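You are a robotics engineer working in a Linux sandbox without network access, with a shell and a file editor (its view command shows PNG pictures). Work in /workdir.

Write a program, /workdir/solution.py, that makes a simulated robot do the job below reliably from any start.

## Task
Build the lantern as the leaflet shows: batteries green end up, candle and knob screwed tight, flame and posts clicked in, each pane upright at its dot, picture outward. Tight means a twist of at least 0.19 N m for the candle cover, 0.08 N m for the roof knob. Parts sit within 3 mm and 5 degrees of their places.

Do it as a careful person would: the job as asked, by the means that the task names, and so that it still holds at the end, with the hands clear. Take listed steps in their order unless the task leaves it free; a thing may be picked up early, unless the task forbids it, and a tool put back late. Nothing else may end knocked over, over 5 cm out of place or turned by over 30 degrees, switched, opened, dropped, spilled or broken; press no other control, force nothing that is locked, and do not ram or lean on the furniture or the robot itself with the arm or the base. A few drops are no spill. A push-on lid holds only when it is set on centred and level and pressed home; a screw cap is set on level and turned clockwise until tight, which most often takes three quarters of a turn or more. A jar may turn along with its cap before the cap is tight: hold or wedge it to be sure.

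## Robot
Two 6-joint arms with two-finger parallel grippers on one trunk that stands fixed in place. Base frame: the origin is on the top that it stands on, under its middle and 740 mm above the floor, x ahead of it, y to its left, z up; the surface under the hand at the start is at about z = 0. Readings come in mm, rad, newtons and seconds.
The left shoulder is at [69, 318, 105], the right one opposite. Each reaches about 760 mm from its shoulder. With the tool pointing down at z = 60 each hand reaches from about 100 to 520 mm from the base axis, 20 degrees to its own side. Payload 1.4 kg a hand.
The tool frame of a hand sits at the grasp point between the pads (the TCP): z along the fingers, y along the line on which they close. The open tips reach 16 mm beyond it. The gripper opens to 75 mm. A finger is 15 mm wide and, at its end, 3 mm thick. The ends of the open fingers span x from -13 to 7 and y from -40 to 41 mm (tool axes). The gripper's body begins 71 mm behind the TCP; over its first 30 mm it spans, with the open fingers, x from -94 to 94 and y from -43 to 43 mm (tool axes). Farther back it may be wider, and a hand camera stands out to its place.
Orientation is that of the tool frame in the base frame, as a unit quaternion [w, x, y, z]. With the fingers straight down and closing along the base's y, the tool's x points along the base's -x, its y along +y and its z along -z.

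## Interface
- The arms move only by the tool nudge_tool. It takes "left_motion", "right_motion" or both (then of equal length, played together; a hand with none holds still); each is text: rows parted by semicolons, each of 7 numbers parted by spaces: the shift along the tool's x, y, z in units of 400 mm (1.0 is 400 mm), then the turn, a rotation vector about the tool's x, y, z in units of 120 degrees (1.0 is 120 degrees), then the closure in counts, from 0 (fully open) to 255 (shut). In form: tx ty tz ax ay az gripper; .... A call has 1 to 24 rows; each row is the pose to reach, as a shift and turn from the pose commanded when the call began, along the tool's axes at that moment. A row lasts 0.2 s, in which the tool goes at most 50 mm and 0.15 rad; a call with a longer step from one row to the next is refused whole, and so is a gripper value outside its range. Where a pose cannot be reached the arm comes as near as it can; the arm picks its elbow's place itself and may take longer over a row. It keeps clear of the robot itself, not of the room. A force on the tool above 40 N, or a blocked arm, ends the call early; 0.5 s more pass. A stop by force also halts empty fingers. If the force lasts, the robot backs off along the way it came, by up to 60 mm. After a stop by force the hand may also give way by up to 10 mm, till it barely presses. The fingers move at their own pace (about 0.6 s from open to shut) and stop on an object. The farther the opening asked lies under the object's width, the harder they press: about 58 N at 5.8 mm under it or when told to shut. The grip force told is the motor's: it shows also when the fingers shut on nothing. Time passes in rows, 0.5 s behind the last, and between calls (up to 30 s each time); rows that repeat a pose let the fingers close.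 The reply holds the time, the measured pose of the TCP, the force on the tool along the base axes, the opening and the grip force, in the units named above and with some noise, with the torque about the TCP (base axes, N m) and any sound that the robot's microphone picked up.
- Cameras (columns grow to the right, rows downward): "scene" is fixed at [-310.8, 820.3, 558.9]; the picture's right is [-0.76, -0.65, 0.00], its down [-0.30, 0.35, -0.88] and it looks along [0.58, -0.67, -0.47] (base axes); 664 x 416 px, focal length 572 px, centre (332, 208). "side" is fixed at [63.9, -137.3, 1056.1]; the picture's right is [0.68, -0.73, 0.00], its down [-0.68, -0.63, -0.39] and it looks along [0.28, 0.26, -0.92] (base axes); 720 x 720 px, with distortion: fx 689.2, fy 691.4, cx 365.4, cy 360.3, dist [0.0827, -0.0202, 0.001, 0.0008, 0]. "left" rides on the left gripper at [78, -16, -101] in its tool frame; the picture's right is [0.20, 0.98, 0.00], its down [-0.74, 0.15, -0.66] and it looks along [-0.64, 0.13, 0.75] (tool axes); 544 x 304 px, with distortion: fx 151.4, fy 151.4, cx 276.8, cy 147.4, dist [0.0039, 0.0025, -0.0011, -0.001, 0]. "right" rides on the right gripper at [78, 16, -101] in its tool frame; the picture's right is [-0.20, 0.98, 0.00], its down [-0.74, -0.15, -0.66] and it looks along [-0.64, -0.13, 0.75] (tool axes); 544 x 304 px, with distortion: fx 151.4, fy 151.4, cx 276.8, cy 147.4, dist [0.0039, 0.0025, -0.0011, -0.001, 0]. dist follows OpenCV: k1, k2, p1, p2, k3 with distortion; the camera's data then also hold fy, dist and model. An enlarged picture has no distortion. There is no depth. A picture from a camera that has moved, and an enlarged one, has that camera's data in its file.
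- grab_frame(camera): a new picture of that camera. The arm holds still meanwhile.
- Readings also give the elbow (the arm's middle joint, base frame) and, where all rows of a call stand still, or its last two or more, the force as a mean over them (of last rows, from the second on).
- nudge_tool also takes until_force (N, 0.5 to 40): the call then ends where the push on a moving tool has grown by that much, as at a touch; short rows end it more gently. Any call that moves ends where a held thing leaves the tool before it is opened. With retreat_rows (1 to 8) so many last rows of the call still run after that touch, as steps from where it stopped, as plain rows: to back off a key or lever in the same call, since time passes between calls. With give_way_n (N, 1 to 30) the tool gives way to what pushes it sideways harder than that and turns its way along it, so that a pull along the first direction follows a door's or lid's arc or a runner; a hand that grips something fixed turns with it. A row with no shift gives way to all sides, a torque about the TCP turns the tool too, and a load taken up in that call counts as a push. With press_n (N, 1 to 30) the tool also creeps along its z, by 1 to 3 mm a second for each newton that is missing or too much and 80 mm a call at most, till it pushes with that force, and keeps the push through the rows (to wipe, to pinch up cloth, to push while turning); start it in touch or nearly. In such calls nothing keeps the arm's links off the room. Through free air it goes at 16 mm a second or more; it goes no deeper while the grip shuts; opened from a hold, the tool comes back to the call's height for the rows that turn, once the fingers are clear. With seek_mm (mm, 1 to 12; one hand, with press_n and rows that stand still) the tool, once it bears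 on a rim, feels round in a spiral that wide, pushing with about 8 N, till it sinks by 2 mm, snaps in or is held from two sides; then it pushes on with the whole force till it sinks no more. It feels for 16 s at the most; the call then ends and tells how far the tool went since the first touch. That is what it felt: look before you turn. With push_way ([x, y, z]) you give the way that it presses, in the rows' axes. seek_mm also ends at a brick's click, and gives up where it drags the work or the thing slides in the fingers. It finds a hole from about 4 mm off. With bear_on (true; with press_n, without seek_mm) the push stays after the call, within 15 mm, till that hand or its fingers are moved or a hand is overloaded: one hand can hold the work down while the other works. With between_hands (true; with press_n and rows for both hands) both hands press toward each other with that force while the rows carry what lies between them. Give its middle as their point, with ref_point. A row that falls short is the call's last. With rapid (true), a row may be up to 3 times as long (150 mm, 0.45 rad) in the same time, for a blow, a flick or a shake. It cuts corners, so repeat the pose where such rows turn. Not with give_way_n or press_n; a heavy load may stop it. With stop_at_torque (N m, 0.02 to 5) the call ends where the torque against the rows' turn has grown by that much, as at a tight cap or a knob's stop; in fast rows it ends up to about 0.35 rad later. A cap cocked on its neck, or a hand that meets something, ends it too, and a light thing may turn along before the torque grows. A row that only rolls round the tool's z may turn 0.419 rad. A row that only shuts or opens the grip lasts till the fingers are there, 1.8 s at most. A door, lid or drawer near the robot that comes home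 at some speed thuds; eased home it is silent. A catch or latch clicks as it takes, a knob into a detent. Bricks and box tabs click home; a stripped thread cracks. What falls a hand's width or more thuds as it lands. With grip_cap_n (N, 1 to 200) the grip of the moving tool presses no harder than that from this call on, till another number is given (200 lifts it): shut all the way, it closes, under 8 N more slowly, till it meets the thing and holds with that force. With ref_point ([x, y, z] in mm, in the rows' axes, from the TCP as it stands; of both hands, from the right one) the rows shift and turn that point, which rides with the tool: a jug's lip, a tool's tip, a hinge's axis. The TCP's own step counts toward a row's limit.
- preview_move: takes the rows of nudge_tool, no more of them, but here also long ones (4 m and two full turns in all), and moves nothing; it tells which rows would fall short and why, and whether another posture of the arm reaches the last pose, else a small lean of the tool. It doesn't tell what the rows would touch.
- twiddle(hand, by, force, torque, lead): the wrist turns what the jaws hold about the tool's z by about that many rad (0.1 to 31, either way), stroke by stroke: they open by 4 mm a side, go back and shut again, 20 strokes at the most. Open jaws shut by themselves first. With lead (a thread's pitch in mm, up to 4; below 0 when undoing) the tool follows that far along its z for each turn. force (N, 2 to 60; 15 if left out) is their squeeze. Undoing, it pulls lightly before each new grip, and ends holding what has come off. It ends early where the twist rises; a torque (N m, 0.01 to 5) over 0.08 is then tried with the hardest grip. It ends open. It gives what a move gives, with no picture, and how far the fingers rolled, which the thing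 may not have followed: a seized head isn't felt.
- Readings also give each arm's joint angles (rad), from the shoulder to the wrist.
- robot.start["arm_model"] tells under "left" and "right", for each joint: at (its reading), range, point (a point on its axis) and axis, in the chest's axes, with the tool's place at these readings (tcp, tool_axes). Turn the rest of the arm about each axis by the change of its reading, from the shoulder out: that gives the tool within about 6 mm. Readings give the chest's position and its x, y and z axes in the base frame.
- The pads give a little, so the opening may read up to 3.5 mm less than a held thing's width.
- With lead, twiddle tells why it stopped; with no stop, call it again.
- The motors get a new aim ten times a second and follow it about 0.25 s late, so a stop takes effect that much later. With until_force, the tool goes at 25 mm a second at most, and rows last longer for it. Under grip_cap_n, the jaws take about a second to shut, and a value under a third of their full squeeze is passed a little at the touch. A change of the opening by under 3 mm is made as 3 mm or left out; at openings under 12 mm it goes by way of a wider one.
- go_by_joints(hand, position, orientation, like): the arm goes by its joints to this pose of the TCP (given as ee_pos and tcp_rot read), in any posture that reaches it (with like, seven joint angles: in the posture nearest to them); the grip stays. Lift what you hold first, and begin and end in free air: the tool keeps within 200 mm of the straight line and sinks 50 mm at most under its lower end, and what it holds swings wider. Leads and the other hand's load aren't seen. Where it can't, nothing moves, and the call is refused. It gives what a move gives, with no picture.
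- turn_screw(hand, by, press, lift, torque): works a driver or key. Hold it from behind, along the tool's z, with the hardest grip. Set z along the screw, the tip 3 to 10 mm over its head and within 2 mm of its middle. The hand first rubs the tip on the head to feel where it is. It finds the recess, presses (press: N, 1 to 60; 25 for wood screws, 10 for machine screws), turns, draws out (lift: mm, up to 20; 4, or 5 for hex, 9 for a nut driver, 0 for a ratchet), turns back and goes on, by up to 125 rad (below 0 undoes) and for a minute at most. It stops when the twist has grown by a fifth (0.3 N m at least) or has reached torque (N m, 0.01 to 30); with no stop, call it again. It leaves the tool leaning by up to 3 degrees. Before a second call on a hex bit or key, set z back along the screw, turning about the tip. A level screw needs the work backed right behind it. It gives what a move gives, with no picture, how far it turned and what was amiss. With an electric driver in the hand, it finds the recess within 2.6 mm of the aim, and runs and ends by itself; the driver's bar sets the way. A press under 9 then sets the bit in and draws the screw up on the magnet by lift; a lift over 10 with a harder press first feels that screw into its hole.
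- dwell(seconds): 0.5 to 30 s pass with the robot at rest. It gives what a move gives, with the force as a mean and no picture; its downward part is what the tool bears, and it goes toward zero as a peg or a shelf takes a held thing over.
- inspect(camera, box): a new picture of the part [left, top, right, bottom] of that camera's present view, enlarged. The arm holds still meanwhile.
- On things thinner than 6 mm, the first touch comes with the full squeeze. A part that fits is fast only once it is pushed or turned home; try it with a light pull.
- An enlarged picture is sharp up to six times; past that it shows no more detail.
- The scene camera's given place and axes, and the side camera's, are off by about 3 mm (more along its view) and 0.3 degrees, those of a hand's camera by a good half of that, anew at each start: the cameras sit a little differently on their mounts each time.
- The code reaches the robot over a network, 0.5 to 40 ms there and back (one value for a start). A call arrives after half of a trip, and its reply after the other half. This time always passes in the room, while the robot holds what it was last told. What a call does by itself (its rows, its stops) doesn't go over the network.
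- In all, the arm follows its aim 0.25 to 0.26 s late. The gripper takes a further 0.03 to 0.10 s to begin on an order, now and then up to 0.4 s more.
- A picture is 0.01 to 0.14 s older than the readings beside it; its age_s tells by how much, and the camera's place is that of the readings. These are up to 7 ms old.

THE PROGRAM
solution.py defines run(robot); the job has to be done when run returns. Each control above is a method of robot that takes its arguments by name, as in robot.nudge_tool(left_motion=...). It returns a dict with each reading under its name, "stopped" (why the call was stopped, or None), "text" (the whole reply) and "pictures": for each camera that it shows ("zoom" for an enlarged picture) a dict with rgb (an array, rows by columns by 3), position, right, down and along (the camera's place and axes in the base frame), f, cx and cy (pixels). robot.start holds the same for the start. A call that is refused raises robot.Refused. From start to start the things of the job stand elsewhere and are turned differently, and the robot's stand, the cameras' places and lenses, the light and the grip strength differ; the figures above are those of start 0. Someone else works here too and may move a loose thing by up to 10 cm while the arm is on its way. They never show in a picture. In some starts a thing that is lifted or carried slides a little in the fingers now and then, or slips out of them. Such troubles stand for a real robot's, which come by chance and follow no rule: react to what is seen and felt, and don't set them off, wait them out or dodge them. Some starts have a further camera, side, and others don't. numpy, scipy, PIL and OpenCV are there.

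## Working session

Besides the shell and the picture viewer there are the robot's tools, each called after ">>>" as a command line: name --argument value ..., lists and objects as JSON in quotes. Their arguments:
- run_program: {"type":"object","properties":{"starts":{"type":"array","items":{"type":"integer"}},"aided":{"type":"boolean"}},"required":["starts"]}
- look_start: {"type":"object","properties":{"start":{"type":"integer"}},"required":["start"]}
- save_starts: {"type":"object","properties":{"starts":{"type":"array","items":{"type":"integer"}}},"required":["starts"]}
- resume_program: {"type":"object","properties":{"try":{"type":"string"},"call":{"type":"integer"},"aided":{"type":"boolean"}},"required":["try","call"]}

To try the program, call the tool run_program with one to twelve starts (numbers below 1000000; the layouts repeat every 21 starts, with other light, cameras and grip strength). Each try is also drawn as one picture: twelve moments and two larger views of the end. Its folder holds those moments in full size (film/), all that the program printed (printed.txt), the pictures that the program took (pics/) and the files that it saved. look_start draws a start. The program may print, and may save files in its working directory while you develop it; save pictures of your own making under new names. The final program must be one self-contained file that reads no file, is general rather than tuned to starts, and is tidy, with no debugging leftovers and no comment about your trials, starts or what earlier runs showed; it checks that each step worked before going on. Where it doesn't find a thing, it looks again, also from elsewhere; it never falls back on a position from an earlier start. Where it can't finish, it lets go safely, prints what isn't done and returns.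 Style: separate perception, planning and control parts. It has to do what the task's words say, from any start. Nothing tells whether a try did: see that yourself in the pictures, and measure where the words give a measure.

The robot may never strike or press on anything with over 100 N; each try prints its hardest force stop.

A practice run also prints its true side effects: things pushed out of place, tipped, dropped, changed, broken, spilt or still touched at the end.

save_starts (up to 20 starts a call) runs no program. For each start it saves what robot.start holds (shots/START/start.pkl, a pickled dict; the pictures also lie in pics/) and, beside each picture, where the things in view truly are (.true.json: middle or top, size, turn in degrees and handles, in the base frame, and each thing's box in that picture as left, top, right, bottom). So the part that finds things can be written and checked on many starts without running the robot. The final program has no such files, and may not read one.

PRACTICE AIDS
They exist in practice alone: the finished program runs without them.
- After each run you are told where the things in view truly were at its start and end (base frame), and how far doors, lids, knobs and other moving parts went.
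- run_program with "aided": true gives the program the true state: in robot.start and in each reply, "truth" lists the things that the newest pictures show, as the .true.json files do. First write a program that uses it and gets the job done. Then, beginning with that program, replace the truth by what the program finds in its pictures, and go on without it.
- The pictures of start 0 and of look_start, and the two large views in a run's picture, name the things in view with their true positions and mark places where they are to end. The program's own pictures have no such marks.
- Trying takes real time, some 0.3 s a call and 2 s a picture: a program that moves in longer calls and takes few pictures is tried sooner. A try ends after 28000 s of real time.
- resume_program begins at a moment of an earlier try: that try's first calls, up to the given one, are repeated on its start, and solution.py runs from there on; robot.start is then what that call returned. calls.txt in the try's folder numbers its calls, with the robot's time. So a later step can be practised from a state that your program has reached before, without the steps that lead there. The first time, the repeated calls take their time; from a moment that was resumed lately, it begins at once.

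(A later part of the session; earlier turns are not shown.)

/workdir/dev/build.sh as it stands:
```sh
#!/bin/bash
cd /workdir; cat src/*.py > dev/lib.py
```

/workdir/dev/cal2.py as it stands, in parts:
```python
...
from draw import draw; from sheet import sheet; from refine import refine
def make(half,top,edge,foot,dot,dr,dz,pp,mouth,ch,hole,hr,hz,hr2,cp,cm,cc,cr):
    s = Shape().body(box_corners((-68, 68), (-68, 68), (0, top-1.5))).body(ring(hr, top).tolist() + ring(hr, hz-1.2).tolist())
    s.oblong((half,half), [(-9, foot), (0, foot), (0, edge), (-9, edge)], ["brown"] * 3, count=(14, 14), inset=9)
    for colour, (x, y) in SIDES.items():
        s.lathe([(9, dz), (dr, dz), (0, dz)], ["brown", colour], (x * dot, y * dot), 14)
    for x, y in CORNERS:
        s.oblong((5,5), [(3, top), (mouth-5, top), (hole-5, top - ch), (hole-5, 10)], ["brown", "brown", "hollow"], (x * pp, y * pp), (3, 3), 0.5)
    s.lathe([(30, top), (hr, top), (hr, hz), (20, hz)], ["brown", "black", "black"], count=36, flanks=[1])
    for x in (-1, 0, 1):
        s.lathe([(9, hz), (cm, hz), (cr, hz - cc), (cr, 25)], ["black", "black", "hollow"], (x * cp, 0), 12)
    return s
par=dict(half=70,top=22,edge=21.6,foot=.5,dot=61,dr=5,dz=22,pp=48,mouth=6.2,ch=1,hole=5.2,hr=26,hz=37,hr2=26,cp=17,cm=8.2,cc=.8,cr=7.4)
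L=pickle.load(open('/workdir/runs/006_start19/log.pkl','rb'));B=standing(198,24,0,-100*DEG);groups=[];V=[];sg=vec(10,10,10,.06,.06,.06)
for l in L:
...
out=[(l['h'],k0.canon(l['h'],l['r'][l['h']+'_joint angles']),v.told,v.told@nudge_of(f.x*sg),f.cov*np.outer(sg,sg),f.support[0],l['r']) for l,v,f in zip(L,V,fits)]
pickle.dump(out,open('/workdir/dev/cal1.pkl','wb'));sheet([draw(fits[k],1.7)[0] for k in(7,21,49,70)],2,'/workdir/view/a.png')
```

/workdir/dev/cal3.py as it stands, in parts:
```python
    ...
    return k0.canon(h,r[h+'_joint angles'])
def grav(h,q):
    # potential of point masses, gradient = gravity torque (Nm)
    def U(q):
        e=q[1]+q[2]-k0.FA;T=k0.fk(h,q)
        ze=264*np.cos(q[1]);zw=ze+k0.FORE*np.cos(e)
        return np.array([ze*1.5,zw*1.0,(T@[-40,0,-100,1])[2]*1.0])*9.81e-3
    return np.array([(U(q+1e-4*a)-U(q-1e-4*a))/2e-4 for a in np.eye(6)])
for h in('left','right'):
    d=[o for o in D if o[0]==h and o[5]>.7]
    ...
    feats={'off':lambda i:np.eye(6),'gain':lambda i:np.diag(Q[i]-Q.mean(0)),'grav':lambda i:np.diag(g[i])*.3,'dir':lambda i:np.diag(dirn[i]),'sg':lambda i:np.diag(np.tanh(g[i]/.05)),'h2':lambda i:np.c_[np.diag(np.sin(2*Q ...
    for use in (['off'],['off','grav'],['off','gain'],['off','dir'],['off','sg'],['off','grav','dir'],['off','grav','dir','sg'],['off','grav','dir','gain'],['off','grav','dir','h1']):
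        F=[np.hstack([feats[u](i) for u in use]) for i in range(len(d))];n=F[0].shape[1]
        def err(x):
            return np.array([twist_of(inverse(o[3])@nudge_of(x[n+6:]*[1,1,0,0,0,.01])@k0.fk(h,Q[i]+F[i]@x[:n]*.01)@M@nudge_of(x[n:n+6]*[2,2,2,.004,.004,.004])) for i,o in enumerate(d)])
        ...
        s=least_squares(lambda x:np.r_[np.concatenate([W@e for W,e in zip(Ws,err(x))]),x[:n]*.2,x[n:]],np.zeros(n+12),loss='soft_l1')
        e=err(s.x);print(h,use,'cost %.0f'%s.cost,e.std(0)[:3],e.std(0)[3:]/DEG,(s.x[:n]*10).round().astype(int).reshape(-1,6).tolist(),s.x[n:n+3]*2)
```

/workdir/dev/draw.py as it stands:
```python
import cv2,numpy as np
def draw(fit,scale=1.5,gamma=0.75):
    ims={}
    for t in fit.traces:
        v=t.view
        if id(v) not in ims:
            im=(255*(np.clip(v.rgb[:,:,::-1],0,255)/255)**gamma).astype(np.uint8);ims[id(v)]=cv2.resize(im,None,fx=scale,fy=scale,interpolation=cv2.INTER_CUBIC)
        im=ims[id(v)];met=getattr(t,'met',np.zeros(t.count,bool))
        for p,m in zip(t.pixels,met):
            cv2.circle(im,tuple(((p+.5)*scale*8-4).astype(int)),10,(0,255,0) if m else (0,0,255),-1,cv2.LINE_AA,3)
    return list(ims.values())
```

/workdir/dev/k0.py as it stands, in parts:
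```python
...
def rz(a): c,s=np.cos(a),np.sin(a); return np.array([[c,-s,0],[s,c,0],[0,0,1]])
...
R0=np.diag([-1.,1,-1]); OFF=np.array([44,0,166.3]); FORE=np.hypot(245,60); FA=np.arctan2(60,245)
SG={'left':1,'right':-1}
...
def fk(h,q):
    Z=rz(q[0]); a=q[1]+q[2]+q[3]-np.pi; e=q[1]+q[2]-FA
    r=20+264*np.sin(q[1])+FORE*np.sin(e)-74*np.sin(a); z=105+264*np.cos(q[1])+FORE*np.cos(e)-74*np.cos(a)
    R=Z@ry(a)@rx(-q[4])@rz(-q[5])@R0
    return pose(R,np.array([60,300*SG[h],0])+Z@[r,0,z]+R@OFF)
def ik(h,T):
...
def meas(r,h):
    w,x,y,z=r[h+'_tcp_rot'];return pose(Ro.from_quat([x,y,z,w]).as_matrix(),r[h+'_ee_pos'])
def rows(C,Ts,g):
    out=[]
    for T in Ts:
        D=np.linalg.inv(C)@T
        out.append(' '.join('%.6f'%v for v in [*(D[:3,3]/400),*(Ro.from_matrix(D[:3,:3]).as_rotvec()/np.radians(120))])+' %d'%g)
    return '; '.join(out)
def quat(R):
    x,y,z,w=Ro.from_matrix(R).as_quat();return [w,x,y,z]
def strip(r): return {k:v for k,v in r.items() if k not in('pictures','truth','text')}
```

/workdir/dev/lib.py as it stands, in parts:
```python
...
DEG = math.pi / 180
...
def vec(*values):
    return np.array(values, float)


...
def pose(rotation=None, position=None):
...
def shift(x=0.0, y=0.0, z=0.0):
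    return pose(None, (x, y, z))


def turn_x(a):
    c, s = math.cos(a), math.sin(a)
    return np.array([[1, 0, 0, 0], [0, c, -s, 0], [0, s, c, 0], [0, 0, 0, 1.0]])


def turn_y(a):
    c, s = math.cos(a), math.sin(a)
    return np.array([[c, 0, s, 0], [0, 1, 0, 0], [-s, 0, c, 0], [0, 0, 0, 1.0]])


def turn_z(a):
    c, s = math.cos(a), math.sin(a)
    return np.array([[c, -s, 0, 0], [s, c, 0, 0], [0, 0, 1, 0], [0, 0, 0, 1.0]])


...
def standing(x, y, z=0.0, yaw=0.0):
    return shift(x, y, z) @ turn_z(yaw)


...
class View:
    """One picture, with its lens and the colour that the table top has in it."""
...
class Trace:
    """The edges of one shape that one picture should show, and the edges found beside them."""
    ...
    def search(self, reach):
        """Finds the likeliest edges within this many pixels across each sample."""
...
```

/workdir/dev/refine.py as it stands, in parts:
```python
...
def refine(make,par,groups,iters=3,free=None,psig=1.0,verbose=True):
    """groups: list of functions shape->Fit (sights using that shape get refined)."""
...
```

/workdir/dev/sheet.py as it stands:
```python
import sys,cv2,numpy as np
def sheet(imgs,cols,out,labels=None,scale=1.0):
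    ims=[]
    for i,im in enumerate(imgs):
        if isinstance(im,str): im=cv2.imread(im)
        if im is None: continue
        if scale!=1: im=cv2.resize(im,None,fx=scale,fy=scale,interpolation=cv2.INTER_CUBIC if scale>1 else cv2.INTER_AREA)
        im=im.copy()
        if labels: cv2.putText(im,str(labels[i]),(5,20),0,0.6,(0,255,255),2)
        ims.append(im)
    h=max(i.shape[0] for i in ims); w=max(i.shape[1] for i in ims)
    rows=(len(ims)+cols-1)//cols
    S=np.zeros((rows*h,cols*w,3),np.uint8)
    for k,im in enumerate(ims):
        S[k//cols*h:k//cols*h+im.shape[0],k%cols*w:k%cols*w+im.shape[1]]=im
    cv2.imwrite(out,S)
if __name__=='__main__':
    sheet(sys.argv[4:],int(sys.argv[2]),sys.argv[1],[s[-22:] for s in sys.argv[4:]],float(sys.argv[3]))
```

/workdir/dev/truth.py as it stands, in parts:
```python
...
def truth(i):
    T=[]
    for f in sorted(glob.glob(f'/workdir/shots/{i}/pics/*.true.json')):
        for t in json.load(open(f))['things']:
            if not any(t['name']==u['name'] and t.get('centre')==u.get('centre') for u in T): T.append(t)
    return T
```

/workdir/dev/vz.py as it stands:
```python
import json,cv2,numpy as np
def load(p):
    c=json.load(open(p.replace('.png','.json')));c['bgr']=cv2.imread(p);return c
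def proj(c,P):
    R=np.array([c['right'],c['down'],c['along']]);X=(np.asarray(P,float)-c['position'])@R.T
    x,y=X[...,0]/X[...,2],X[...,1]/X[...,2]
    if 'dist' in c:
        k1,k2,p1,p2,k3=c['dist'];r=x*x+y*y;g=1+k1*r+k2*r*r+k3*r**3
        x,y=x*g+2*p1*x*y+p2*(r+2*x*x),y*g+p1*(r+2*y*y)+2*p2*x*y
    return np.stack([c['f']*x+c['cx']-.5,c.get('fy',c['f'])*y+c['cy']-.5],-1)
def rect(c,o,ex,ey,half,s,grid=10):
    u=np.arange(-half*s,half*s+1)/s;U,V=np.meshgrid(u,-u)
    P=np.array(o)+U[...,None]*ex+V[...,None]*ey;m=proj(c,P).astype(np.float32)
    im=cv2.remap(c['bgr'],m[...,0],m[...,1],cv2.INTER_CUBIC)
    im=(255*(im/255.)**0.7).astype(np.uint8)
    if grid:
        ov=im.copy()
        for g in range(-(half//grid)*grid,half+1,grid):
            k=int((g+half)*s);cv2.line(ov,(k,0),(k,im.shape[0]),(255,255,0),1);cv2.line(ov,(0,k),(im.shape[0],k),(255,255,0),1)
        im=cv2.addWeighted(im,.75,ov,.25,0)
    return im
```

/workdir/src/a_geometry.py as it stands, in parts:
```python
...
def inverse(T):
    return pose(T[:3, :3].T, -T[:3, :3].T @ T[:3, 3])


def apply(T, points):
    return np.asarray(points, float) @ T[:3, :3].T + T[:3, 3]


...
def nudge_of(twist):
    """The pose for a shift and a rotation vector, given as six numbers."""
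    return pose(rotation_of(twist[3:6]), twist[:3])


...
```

View /workdir/view/a.png

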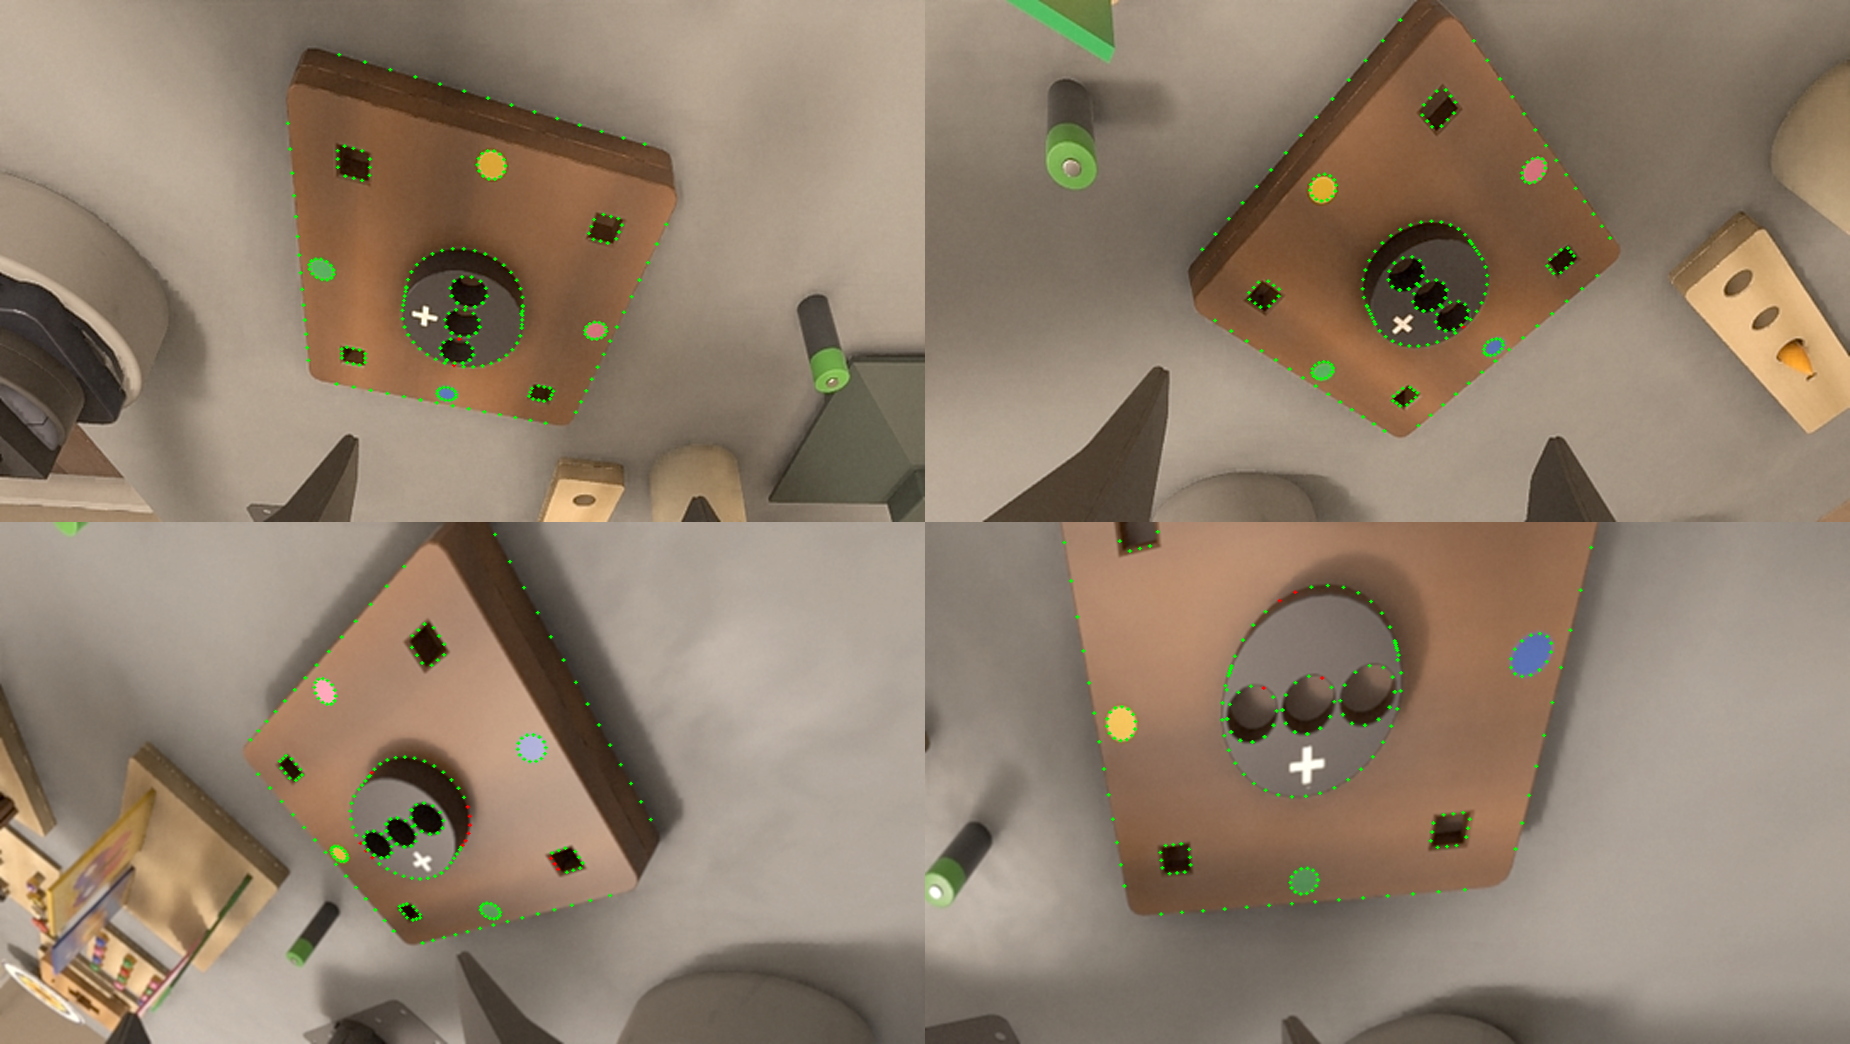

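```bash
cd /workdir; sed -i 's/^par=dict.*/par=dict(half=69.8,top=24,edge=23.9,foot=.3,dot=61,dr=5,dz=24.35,pp=48,mouth=6.2,ch=1,hole=5.5,hr=25.65,hz=37.9,hr2=26,cp=16.6,cm=7.8,cc=.3,cr=7.4)/' dev/cal2.py; python3 dev/cal2.py
python3 - <<'E'
import re
s=open('/workdir/dev/cal3.py').read()
s=s.replace("e=err(s.x);print(h,use,'cost %.0f'%s.cost,e.std(0)[:3],e.std(0)[3:]/DEG,","e=err(s.x);eo=np.array([apply(nudge_of(k),apply(inverse(o[3]),[198,24,24]))-apply(inverse(o[3]),[198,24,24]) for k,o in zip(e,d)]);print(h,use,'cost %.0f'%s.cost,eo.std(0),e.std(0)[3:]/DEG,")
s=s.replace("(['off'],['off','grav'],['off','gain'],['off','dir'],['off','sg'],['off','grav','dir'],['off','grav','dir','sg'],['off','grav','dir','gain'],['off','grav','dir','h1'])","(['off'],['off','grav'],['off','grav','dir'],['off','grav','dir','sg'],['off','grav','dir2'],['off','grav','dir2','sg'],['off','grav','dir2','sg','h1'])")
s=s.replace("feats={","feats={'dir2':lambda i:np.diag(dirn[i]*np.exp(-np.abs(g[i])/.15)),")
s=s.replace("s.x[n:n+3]*2)","s.x[n:n+3]*2,s.x[n+6:n+8])")
open('/workdir/dev/cal3.py','w').write(s)
E
python3 dev/cal3.py
```

```text
rms 0.36 sup 0.96 half=69.74(0.04) edge=23.91(0.10) foot=0.20(0.11) dot=60.98(0.03) dr=5.00(0.02) dz=24.32(0.07) mouth=5.85(0.08) ch=0.91(0.08) hole=5.55(0.02) hr=25.64(0.02) hz=37.75(0.10) cp=16.61(0.04) cm=7.49(0.29) cc=-0.03(0.07) cr=7.45(0.02)
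rms 0.35 sup 0.96 half=69.72(0.04) edge=23.92(0.09) foot=0.20(0.10) dot=60.97(0.03) dr=5.00(0.02) dz=24.32(0.07) mouth=5.83(0.04) ch=1.01(0.08) hole=5.61(0.03) hr=25.65(0.02) hz=37.68(0.09) cp=16.60(0.03) cm=7.52(0.05) cc=-0.19(0.06) cr=7.48(0.02)
left ['off'] cost 430 [1.29 1.7  0.87] [0.44 0.31 0.21] [[27, 15, 2, 30, 15, 64]] [-2.27 -0.69 -0.69] [0.55 1.01]
left ['off', 'grav'] cost 396 [1.12 1.74 1.04] [0.4  0.26 0.18] [[26, 7, 1, 24, 14, 63], [0, -4, -5, -15, 12, 444]] [-2.01  0.18 -1.04] [0.53 0.75]
left ['off', 'grav', 'dir'] cost 350 [1.01 1.63 0.97] [0.41 0.23 0.17] [[27, 9, -8, 26, 15, 65], [0, -2, -9, -13, 8, 312], [-3, 0, 0, 0, 0, -1]] [-2.23 -0.39 -0.68] [0.49 0.61]
left ['off', 'grav', 'dir', 'sg'] cost 327 [1.04 1.48 0.88] [0.35 0.22 0.17] [[26, 7, -5, 26, 14, 64], [0, -3, -10, -17, 60, 7], [-3, 1, 0, 0, 0, -1], [0, 0, 5, 0, -5, 8]] [-1.96 -0.31 -0.26] [0.53 0.8 ]
left ['off', 'grav', 'dir2'] cost 350 [1.04 1.62 0.98] [0.4  0.23 0.17] [[27, 9, -10, 26, 15, 65], [0, -3, -9, -14, 8, 322], [-3, 3, 0, 2, 0, -1]] [-2.22 -0.53 -0.66] [0.49 0.64]
left ['off', 'grav', 'dir2', 'sg'] cost 327 [1.07 1.5  0.92] [0.35 0.23 0.17] [[26, 7, -4, 25, 14, 64], [0, -3, -9, -18, 60, 7], [-2, 4, 0, 2, 0, -1], [0, 0, 4, -1, -5, 8]] [-1.96 -0.37 -0.32] [0.51 0.71]
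left ['off', 'grav', 'dir2', 'sg', 'h1'] cost 281 [0.73 1.23 0.9 ] [0.29 0.22 0.12] [[23, -48, 7, 32, 38, 61], [0, -21, -2, -41, 0, 9], [-2, -3, 0, 1, 0, -1], [0, 3, -7, 1, -4, 12], [-3, -55, 0, -10, 6, 1], [4, 24, 10, -6, -27, 2]] [-1.78  0.43 -1.02] [ 0.35 -0.02]
right ['off'] cost 330 [1.27 1.24 0.93] [0.26 0.27 0.2 ] [[-14, 7, 4, 27, 1, 67]] [1.33 1.13 3.98] [ 0.38 -4.82]
right ['off', 'grav'] cost 271 [1.09 0.97 0.78] [0.24 0.21 0.17] [[-15, 2, -8, 25, 1, 67], [0, -3, -8, -29, -5, 25]] [0.92 0.87 4.32] [ 0.41 -4.46]
right ['off', 'grav', 'dir'] cost 232 [0.98 0.96 0.78] [0.25 0.19 0.13] [[-14, 3, -15, 26, 2, 68], [0, -3, -11, -25, -4, 54], [-2, -1, 0, 0, -2, -1]] [0.9  0.7  4.32] [ 0.4  -4.73]
right ['off', 'grav', 'dir', 'sg'] cost 205 [0.87 0.77 0.75] [0.22 0.19 0.14] [[-13, 3, -8, 25, 2, 68], [0, -2, -12, -16, 28, -3], [-2, 0, 0, 0, -2, -1], [0, -1, 8, -3, -3, 2]] [0.86 0.78 4.3 ] [ 0.4  -4.65]
right ['off', 'grav', 'dir2'] cost 231 [0.99 0.99 0.73] [0.24 0.18 0.13] [[-13, 5, -17, 26, 2, 67], [0, -2, -11, -23, -6, 49], [-2, 16, 0, -4, -2, -1]] [0.91 0.56 4.4 ] [ 0.37 -4.89]
right ['off', 'grav', 'dir2', 'sg'] cost 205 [0.87 0.81 0.71] [0.21 0.16 0.15] [[-13, 3, -8, 25, 2, 68], [0, -2, -12, -17, 29, -2], [-2, 19, 0, -1, -2, -1], [0, -1, 8, -3, -4, 2]] [0.87 0.77 4.25] [ 0.39 -4.62]
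right ['off', 'grav', 'dir2', 'sg', 'h1'] cost 179 [0.71 0.81 0.59] [0.18 0.18 0.12] [[-23, -47, 11, 12, -6, 70], [0, -24, 3, -29, 24, 0], [-2, 16, 0, 0, -2, -2], [0, 1, -11, -2, -3, -1], [10, -61, -9, 8, 0, 1], [5, 15, 4, 2, 10, 0]] [0.69 1.3  3.5 ] [ 0.46 -4.22]
```

```bash
cd /workdir; cat > dev/cal4.py <<'E'
import sys,pickle; sys.path.insert(0,'/workdir/dev')
from lib import *
import k0
from scipy.optimize import least_squares
np.set_printoptions(precision=2,suppress=True,linewidth=200)
L=pickle.load(open('/workdir/runs/006_start19/log.pkl','rb'))
D=pickle.load(open('/workdir/dev/cal1.pkl','rb'))
src=open('/workdir/dev/cal2.py').read();exec(src[src.index('def make'):src.index('L=pickle')])
S=make(**{**par,'mouth':6.,'cm':7.5,'cc':.05,'cr':7.45});B=standing(198,24,0,-100*DEG)
src=open('/workdir/dev/cal3.py').read();exec(src[src.index('def grav'):src.index("for h in(")])
def chain(h,q,e):
    T=shift(60,300*k0.SG[h],0)@nudge_of(e[0])@turn_z(q[0])@shift(20,0,105)@nudge_of(e[1])@turn_y(q[1])@shift(0,0,264)@nudge_of(e[2])@turn_y(q[2]-np.pi/2)@shift(245,0,60)@nudge_of(e[3])@turn_y(q[3]-np.pi/2)@shift(0,0,-74)@nudge_of(e[4])@turn_x(-q[4])@nudge_of(e[5])@turn_z(-q[5])
    return T@pose(k0.R0)@shift(44,0,166.3)
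for h in('left','right'):
    d=[(o,l) for o,l in zip(D,L) if o[0]==h];obs=[]
    M0=[inverse(k0.fk(h,o[1]))@o[2] for o,l in d];M=pose(Rotation.from_matrix([m[:3,:3] for m in M0]).mean().as_matrix(),np.mean([m[:3,3] for m in M0],0))
    Q=np.array([k0.ik(h,o[2]@inverse(M)) for o,l in d]);g=np.array([grav(h,q) for q in Q]).sum(2);dirn=np.sign(np.diff(Q,axis=0,prepend=Q[:1]))
    for o,l in d:
        v=View(h,l['z'],np.log(vec(125,112,98)));t=Trace(v,S,inverse(o[3])@B,[]);t.search(5);k=(np.abs(t.found[:,0])<1.2)&(t.merit[:,0]>.1)
        obs.append((t.local[k],t.pixels[k]+t.normal[k]*t.found[k,:1],t.normal[k],v))
    feats={'off':lambda i:np.eye(6)*.05,'grav':lambda i:np.diag(g[i])*.01,'dir':lambda i:np.diag(dirn[i])*.003,'sg':lambda i:np.diag(np.tanh(g[i]/.05))*.003,'h1':lambda i:np.c_[np.diag(np.sin(Q[i])),np.diag(np.cos(Q[i]))]*.01,'h2':lambda i:np.c_[np.diag(np.sin(2*Q[i])),np.diag(np.cos(2*Q[i]))]*.01}
    for use,links,intr in ((['off','grav','dir'],[],0),(['off','grav','dir'],[],1),(['off','grav','dir'],[0],0),(['off','grav','dir'],range(6),0),(['off','grav','dir','h1'],[],0),(['off','grav','dir','h2'],[],0),(['off','grav','dir','sg'],range(6),1),(['off','grav','dir','sg','h1','h2'],range(6),1)):
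        F=[np.hstack([feats[u](i) for u in use]) for i in range(len(d))];n=F[0].shape[1];links=list(links)
        def err(x):
            e=np.zeros((6,6));e[links]=x[n+12:].reshape(-1,6)*[1.5,1.5,1.5,.006,.006,.006];r=[];Bx=B@standing(x[n+6]*.3,x[n+7]*.3,0,x[n+8]*.005)
            for i,(P,u,nn,v) in enumerate(obs):
                X=apply(inverse(chain(h,Q[i]+F[i]@x[:n],e)@M@nudge_of(x[n:n+6]*[2,2,2,.004,.004,.004]))@Bx,P)
                p=(X[:,:2]/X[:,2:]*(1+intr*x[n+9]*.01)+intr*x[n+10:n+12]*.01)*v.focal+v.centre
                r.append(((p-u)*nn).sum(1)*X[:,2]/v.focal[0])
            return np.concatenate(r)
        s=least_squares(lambda x:np.r_[err(x)/3,x],np.zeros(n+12+6*len(links)),max_nfev=4)
        print(h,use,links,intr,'rms mm %.2f'%err(s.x).std(),s.x[n:n+12].round(1).tolist(),s.x[n+12:].round(1).tolist() if len(links)==1 or (len(use)==3 and links) else '', s.x[:n].round(1).tolist() if 'h1' in use and len(use)==4 else '')
E
python3 dev/cal4.py
```

```text
left ['off', 'grav', 'dir'] [] 0 rms mm 1.02 [0.1, -0.9, -0.5, 0.1, 0.1, 0.2, -0.2, -1.4, 5.0, 0.0, 0.0, 0.0]  
left ['off', 'grav', 'dir'] [] 1 rms mm 1.00 [0.1, -0.6, -0.2, -0.7, 0.1, 0.2, -0.2, -1.4, 5.0, -0.5, 0.1, 0.5]  
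left ['off', 'grav', 'dir'] [0] 0 rms mm 0.79 [0.1, -0.6, -0.6, 0.0, 0.0, 0.1, 0.1, -0.7, 3.2, 0.0, 0.0, 0.0] [3.7, -0.4, 0.1, 0.0, -2.3, 0.0] 
left ['off', 'grav', 'dir'] [0, 1, 2, 3, 4, 5] 0 rms mm 0.76 [-0.0, -0.5, -0.6, 0.2, 0.2, 0.3, 0.0, -0.7, 3.1, 0.0, 0.0, 0.0] [3.7, -0.4, 0.1, 0.0, -2.2, 0.0, 0.2, 0.0, 0.1, 0.3, 0.0, 0.0, 0.1, 0.0, -0.5, -0.1, -0.0, 0.4, 0.1, 0.0, 0.1, -0.5, 0.1, -0.1, 0.0, 0.0, -0.2, -0.0, 0.1, -0.2, 0.0, 0.3, 0.1, -0.0, -0.2, -0.1] 
left ['off', 'grav', 'dir', 'h1'] [] 0 rms mm 0.91 [-0.1, -0.9, -0.2, -0.0, 0.2, 0.3, 0.0, -1.1, 4.7, 0.0, 0.0, 0.0]  [0.5, 0.3, -0.9, 0.7, 0.5, 1.0, -0.0, 0.2, -0.7, -0.2, 0.5, 0.0, -1.1, 0.1, 0.0, 0.0, -0.4, -0.1, -0.7, -0.0, 0.3, -0.5, -0.5, 0.8, -0.2, 1.4, 0.8, -0.2, -0.5, 0.3]
left ['off', 'grav', 'dir', 'h2'] [] 0 rms mm 0.89 [-0.2, -1.3, 0.1, -0.1, 0.3, 0.4, -0.2, -1.3, 4.6, 0.0, 0.0, 0.0]  
left ['off', 'grav', 'dir', 'sg'] [0, 1, 2, 3, 4, 5] 1 rms mm 0.72 [-0.1, -0.2, -0.1, -0.2, 0.1, 0.2, 0.1, -0.7, 3.2, -0.4, -0.1, 0.3]  
left ['off', 'grav', 'dir', 'sg', 'h1', 'h2'] [0, 1, 2, 3, 4, 5] 1 rms mm 0.55 [-0.2, -0.5, -0.1, -0.3, 0.2, 0.4, 0.1, -0.7, 2.9, -0.3, -0.1, 0.1]  
right ['off', 'grav', 'dir'] [] 0 rms mm 0.79 [0.0, 1.2, 1.7, 0.6, -0.6, -0.3, -1.7, -0.4, -4.3, 0.0, 0.0, 0.0]  
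right ['off', 'grav', 'dir'] [] 1 rms mm 0.77 [0.0, 1.5, 1.4, -0.2, -0.6, -0.3, -2.0, -0.3, -4.3, 0.0, -0.0, 0.6]  
right ['off', 'grav', 'dir'] [0] 0 rms mm 0.68 [-0.1, 0.9, 1.8, 0.8, -0.5, -0.2, -0.5, -0.4, -2.7, 0.0, 0.0, -0.0] [1.4, -2.6, -0.7, -0.4, -2.2, -0.0] 
right ['off', 'grav', 'dir'] [0, 1, 2, 3, 4, 5] 0 rms mm 0.59 [-0.1, 1.4, 1.3, 0.5, -0.5, -0.2, -0.4, -0.4, -2.5, 0.0, -0.0, -0.0] [1.5, -2.1, -0.3, 0.5, -2.4, -0.0, -0.1, 0.4, -0.3, -0.5, 0.0, -0.1, 0.0, 0.4, -0.9, -0.3, 0.0, 0.1, 0.3, 0.4, 0.1, -0.7, 0.1, 0.5, 0.2, 0.4, -0.5, 0.0, 0.1, -0.6, 0.2, -0.8, -0.0, 0.0, 0.2, -0.2] 
right ['off', 'grav', 'dir', 'h1'] [] 0 rms mm 0.65 [0.1, 1.3, 1.3, 0.3, -0.6, -0.3, -0.7, -0.6, -4.4, 0.0, 0.0, 0.0]  [-0.6, -0.3, 0.4, 0.2, -0.1, 1.5, 0.0, -0.1, 0.1, -0.8, 0.4, -0.0, -0.8, -0.1, 0.0, 0.0, -0.0, 0.2, 0.8, 0.4, 0.0, 1.0, -0.5, -0.2, -0.2, 1.2, 0.0, 0.6, 0.3, -0.1]
right ['off', 'grav', 'dir', 'h2'] [] 0 rms mm 0.62 [0.2, 1.4, 1.5, 0.5, -0.6, -0.4, -1.3, -0.4, -4.3, 0.0, 0.0, 0.0]  
right ['off', 'grav', 'dir', 'sg'] [0, 1, 2, 3, 4, 5] 1 rms mm 0.46 [-0.1, 1.3, 1.8, -0.0, -0.2, 0.1, -0.3, -0.4, -2.4, -0.7, 0.1, 0.1]  
right ['off', 'grav', 'dir', 'sg', 'h1', 'h2'] [0, 1, 2, 3, 4, 5] 1 rms mm 0.40 [0.1, 1.1, 1.8, -0.1, -0.5, -0.3, -0.2, -0.4, -2.4, -0.5, 0.0, 0.2]  
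```

```bash
cd /workdir; cat > dev/cal5.py <<'E'
src=open('/workdir/dev/cal4.py').read();exec(src[:src.index("for h in('left','right'):\n    d=")])
for h in('left','right'):
    d=[(o,l) for o,l in zip(D,L) if o[0]==h];obs=[]
    M0=[inverse(k0.fk(h,o[1]))@o[2] for o,l in d];M=pose(Rotation.from_matrix([m[:3,:3] for m in M0]).mean().as_matrix(),np.mean([m[:3,3] for m in M0],0))
    Q=np.array([k0.ik(h,o[2]@inverse(M)) for o,l in d]);G=np.array([grav(h,q) for q in Q]);g=G.sum(2);dirn=np.sign(np.diff(Q,axis=0,prepend=Q[:1]))
    for o,l in d:
        v=View(h,l['z'],np.log(vec(125,112,98)));t=Trace(v,S,inverse(o[3])@B,[]);t.search(5);k=(np.abs(t.found[:,0])<1.2)&(t.merit[:,0]>.1)
        obs.append((t.local[k],t.pixels[k]+t.normal[k]*t.found[k,:1],t.normal[k],v))
    def res(i,dq,e,m):
        P,u,nn,v=obs[i];X=apply(inverse(chain(h,Q[i]+dq,e)@M@nudge_of(m))@B,P)
        return ((X[:,:2]/X[:,2:]*v.focal+v.centre-u)*nn).sum(1)*X[:,2]/v.focal[0]
    # per-view free joint errors (sigma 5 mrad) + constant offsets + mount
    N=len(d);x=np.zeros(18+6*N);sg=np.r_[[.05]*6,[2,2,2,.004,.004,.004],[8,8,8,.02,.02,.001],[.006]*6*N]
    for it in range(3):
        H=np.eye(len(x));b=-x.copy();rs=[]
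        for i in range(N):
            idx=np.r_[0:18,18+6*i:24+6*i]
            def f(y):
                y=y*sg[idx];e=np.zeros((6,6));e[0]=y[12:18];return res(i,y[:6]+y[18:],e,y[6:12])/.3
            r=f(x[idx]);J=np.array([(f(x[idx]+1e-4*a)-r)/1e-4 for a in np.eye(24)]).T;H[np.ix_(idx,idx)]+=J.T@J;b[idx]-=J.T@r;rs.append(r*.3)
        x+=np.linalg.solve(H,b)
    y=x*sg;sd=np.sqrt(np.diag(np.linalg.inv(H)))*sg;print(h,'rms',np.concatenate(rs).std(),'off',y[:6]*1e3,'cam',y[6:9],y[9:12]*1e3,'mount',y[12:15],y[15:18]*1e3,sd[12:15],sd[15:18]*1e3)
    E=y[18:].reshape(-1,6)*1e3;print(E.std(0))
    im=np.full((3*220,6*320,3),255,np.uint8)
    for j in range(6):
        for r,X in enumerate((Q,g,np.diff(Q,axis=0,prepend=Q[:1]))):
            a=X[:,j];cv2.rectangle(im,(j*320,r*220),(j*320+319,r*220+219),(0,0,0));cv2.putText(im,'%.2f..%.2f'%(a.min(),a.max()),(j*320+5,r*220+15),0,.5,(0,0,0))
            for i in range(N): cv2.circle(im,(int(j*320+10+300*(a[i]-a.min())/(np.ptp(a)+1e-9)),int(r*220+110-E[i,j]*8)),3,(0,0,255) if dirn[i,j]>0 else (255,0,0),-1)
    cv2.imwrite(f'/workdir/view/{h}.png',im)
from sheet import sheet;sheet(['/workdir/view/left.png','/workdir/view/right.png'],1,'/workdir/view/a.png')
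E
python3 dev/cal5.py
```

```text
left rms 0.1784510977779704 off [-4.69  9.85 -9.21 46.43 18.97 49.56] cam [ 0.    0.27 -1.57] [0.35 1.48 1.75] mount [13.05  0.16 -6.54] [  2.6  -19.55  -0.  ] [0.64 0.63 1.3 ] [2.02 1.99 1.  ]
[3.16 4.04 2.2  1.92 2.27 1.87]
right rms 0.24329564900282494 off [-5.57  2.99 -4.83 39.22 -1.21 73.47] cam [0.4  1.98 3.21] [ 1.32 -1.53 -0.81] mount [ 4.6  -4.41 -3.53] [-4.04 -6.89 -0.  ] [0.72 0.65 1.4 ] [1.97 2.23 1.  ]
[3.35 3.63 2.56 3.24 2.96 2.98]
```

View /workdir/view/a.png

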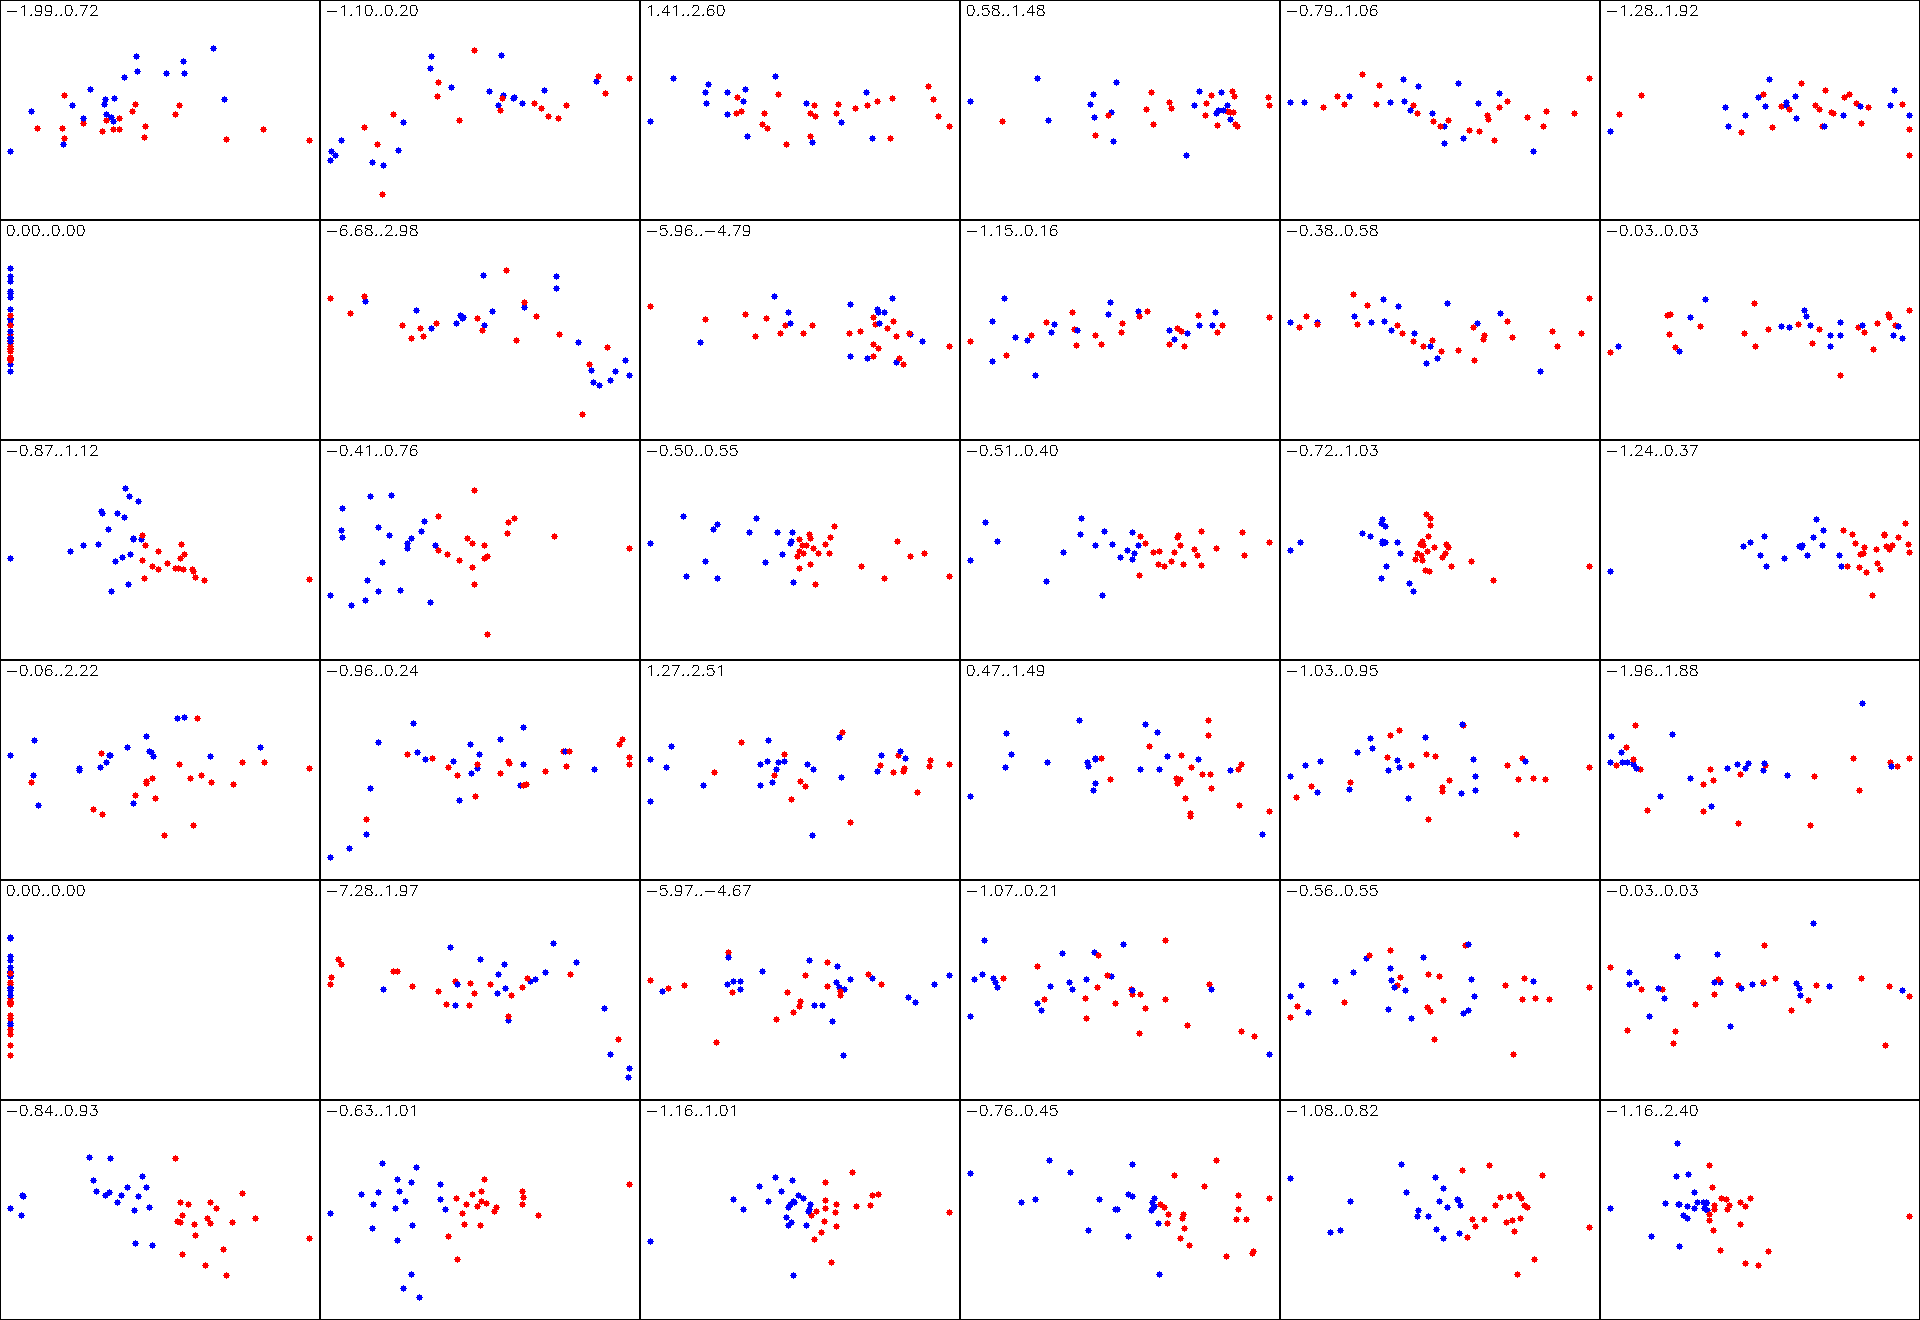

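```bash
cd /workdir
cat dev/k0.py > solution.py; cat >> solution.py <<'E'
def run(robot):
    log=[];C={}
    def goto(h,T):
        C[h]=T;return robot.go_by_joints(hand=h,position=T[:3,3].tolist(),orientation=quat(T[:3,:3]))
    def zoom(cam,P,rad):
        p=robot.grab_frame(camera=cam)['pictures'][cam];H,W=p['rgb'].shape[:2]
        X=np.array([p['right'],p['down'],p['along']])@(np.array(P)-p['position']);u=X[0]/X[2]*p['f']+p['cx'];v=X[1]/X[2]*p['f']+p['cy'];w=rad/X[2]*p['f']
        return robot.inspect(camera=cam,box=[int(max(0,u-w)),int(max(0,v-w)),int(min(W,u+w)),int(min(H,v+w))])['pictures']['zoom']
    goto('left',fk('left',np.array([0.9,-.4,1.9,1.2,0,0])))
    p0=robot.start['pictures']['scene']['position'];print(p0)
    az=np.arctan2(p0[1]+250,p0[0]-300)
    for k,yaw in enumerate((az+np.pi/2,az+np.pi,az-np.pi/2,az)):
        T=pose(rz(yaw)@R0,[330,-200,140]);q=ik('right',T);print(q)
        if abs(q[5])>2.05: continue
        goto('right',T)
        for g in (0,255):
            r=robot.nudge_tool(right_motion=rows(T,[T]*4,g));print(r['right_width'],r['right_grip_force'])
            log.append(dict(r=strip(r),g=g,scene=zoom('scene',T[:3,3]+[0,0,125],160),tip=zoom('scene',T[:3,3]+[0,0,35],62),side=zoom('side',T[:3,3]+[0,0,100],170),own=robot.inspect(camera='right',box=[160,80,400,230])['pictures']['zoom'],own2=robot.inspect(camera='right',box=[215,95,345,165])['pictures']['zoom']))
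    pickle.dump(log,open('log.pkl','wb'))
E
python3 -c "
import pickle
for i in (8,12,15,9,36,29): print(i,pickle.load(open(f'shots/{i}/start.pkl','rb'))['pictures']['scene']['position'])"
```

```text
8 [ -438.8 -1177.2   405.1]
12 [ -310.9 -1033.    474. ]
15 [  -46.7 -1240.    495.8]
9 [    7.4 -1353.    615.8]
36 [ 112.2 -950.4  316.4]
29 [  13.  -986.5  464.5]
```

>>> run_program --starts '[36]'

```text
start 36: the program ran to its end; ended at 11 s after 39 calls; force stops 0; side effects: none; picture: runs/007_start36/film.png
truly, at the start (base frame, mm): lantern base middle [292.0, -66.0, 19.0], turned -82.0 degrees; battery middle [186.0, -44.0, 25.0], turned 56.0 degrees; battery middle [128.0, -321.0, 25.0], turned 118.0 degrees; battery middle [406.0, -243.0, 25.0], turned -41.0 degrees; giraffe pane middle [188.0, 114.0, 60.0], turned -88.0 degrees; fish pane middle [267.0, 237.0, 60.0], turned -88.0 degrees; flower pane middle [187.0, 234.0, 60.0], turned -88.0 degrees; butterfly pane middle [272.0, 117.0, 60.0], turned -88.0 degrees; top frame middle [495.0, -358.0, 22.0], turned -96.0 degrees; lantern roof middle [471.0, -85.0, 35.0], turned -5.0 degrees; candle cover middle [464.0, -242.0, 31.0], turned -94.0 degrees; flame tip middle [376.0, -285.0, 6.0], turned 170.0 degrees; lantern post middle [471.0, 195.0, 71.0], turned -103.0 degrees; lantern post middle [460.0, 144.0, 71.0], turned -103.0 degrees; lantern post middle [449.0, 94.0, 71.0], turned -103.0 degrees; lantern post middle [437.0, 43.0, 71.0], turned -103.0 degrees
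truly, at the end (base frame, mm): lantern base middle [292.0, -66.0, 19.0], turned -82.0 degrees; battery middle [186.0, -44.0, 25.0], turned 56.0 degrees; battery middle [128.0, -321.0, 25.0], turned 118.0 degrees; battery middle [406.0, -243.0, 25.0], turned -41.0 degrees; giraffe pane middle [188.0, 114.0, 60.0], turned -88.0 degrees; fish pane middle [267.0, 237.0, 60.0], turned -88.0 degrees; flower pane middle [187.0, 234.0, 60.0], turned -88.0 degrees; butterfly pane middle [272.0, 117.0, 60.0], turned -88.0 degrees; top frame middle [495.0, -358.0, 22.0], turned -96.0 degrees; lantern roof middle [471.0, -85.0, 35.0], turned -5.0 degrees; candle cover middle [464.0, -242.0, 31.0], turned -94.0 degrees; flame tip middle [376.0, -285.0, 6.0], turned 170.0 degrees; lantern post middle [471.0, 195.0, 71.0], turned -103.0 degrees; lantern post middle [460.0, 144.0, 71.0], turned -103.0 degrees; lantern post middle [449.0, 94.0, 71.0], turned -103.0 degrees; lantern post middle [437.0, 43.0, 71.0], turned -103.0 degrees
[ 112.2 -950.4  316.4]
[0.276 0.203 1.542 1.397 0.    0.538]
75.1 0.0
0.0 40.6
[ 0.469  0.166  1.586  1.39   0.    -0.84 ]
75.1 0.1
0.0 41.0
[ 0.455 -0.071  1.834  1.378  0.    -2.424]
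[ 0.219 -0.027  1.793  1.376  0.     2.052]
```

```bash
cd /workdir; cat > dev/grip1.py <<'E'
import sys,pickle,glob; sys.path.insert(0,'/workdir/dev')
from vz import *;from sheet import *;import k0
L=pickle.load(open(sorted(glob.glob('/workdir/runs/007*/log.pkl'))[-1],'rb'));ims=[]
for k,l in enumerate(L[:4]):
    T=k0.meas(l['r'],'right');c=dict(l['scene']);c['bgr']=np.clip(c['rgb'][:,:,::-1]*1.6,0,255).astype(np.uint8)
    d=T[:3,:3].T@(c['position']-T[:3,3]);ax=1 if abs(d[0])>abs(d[1]) else 0;print(d,ax)
    ims.append(rect(c,T[:3,3]-100*T[:3,2],T[:3,ax],-T[:3,2],140,3,20))
sheet(ims,2,'/workdir/view/a.png')
E
python3 dev/grip1.py
```

```text
[  19.819 -780.867 -182.738] 0
[  18.124 -781.57  -176.324] 0
[ 781.409   14.208 -174.282] 1
[ 781.508   15.519 -174.282] 1
```

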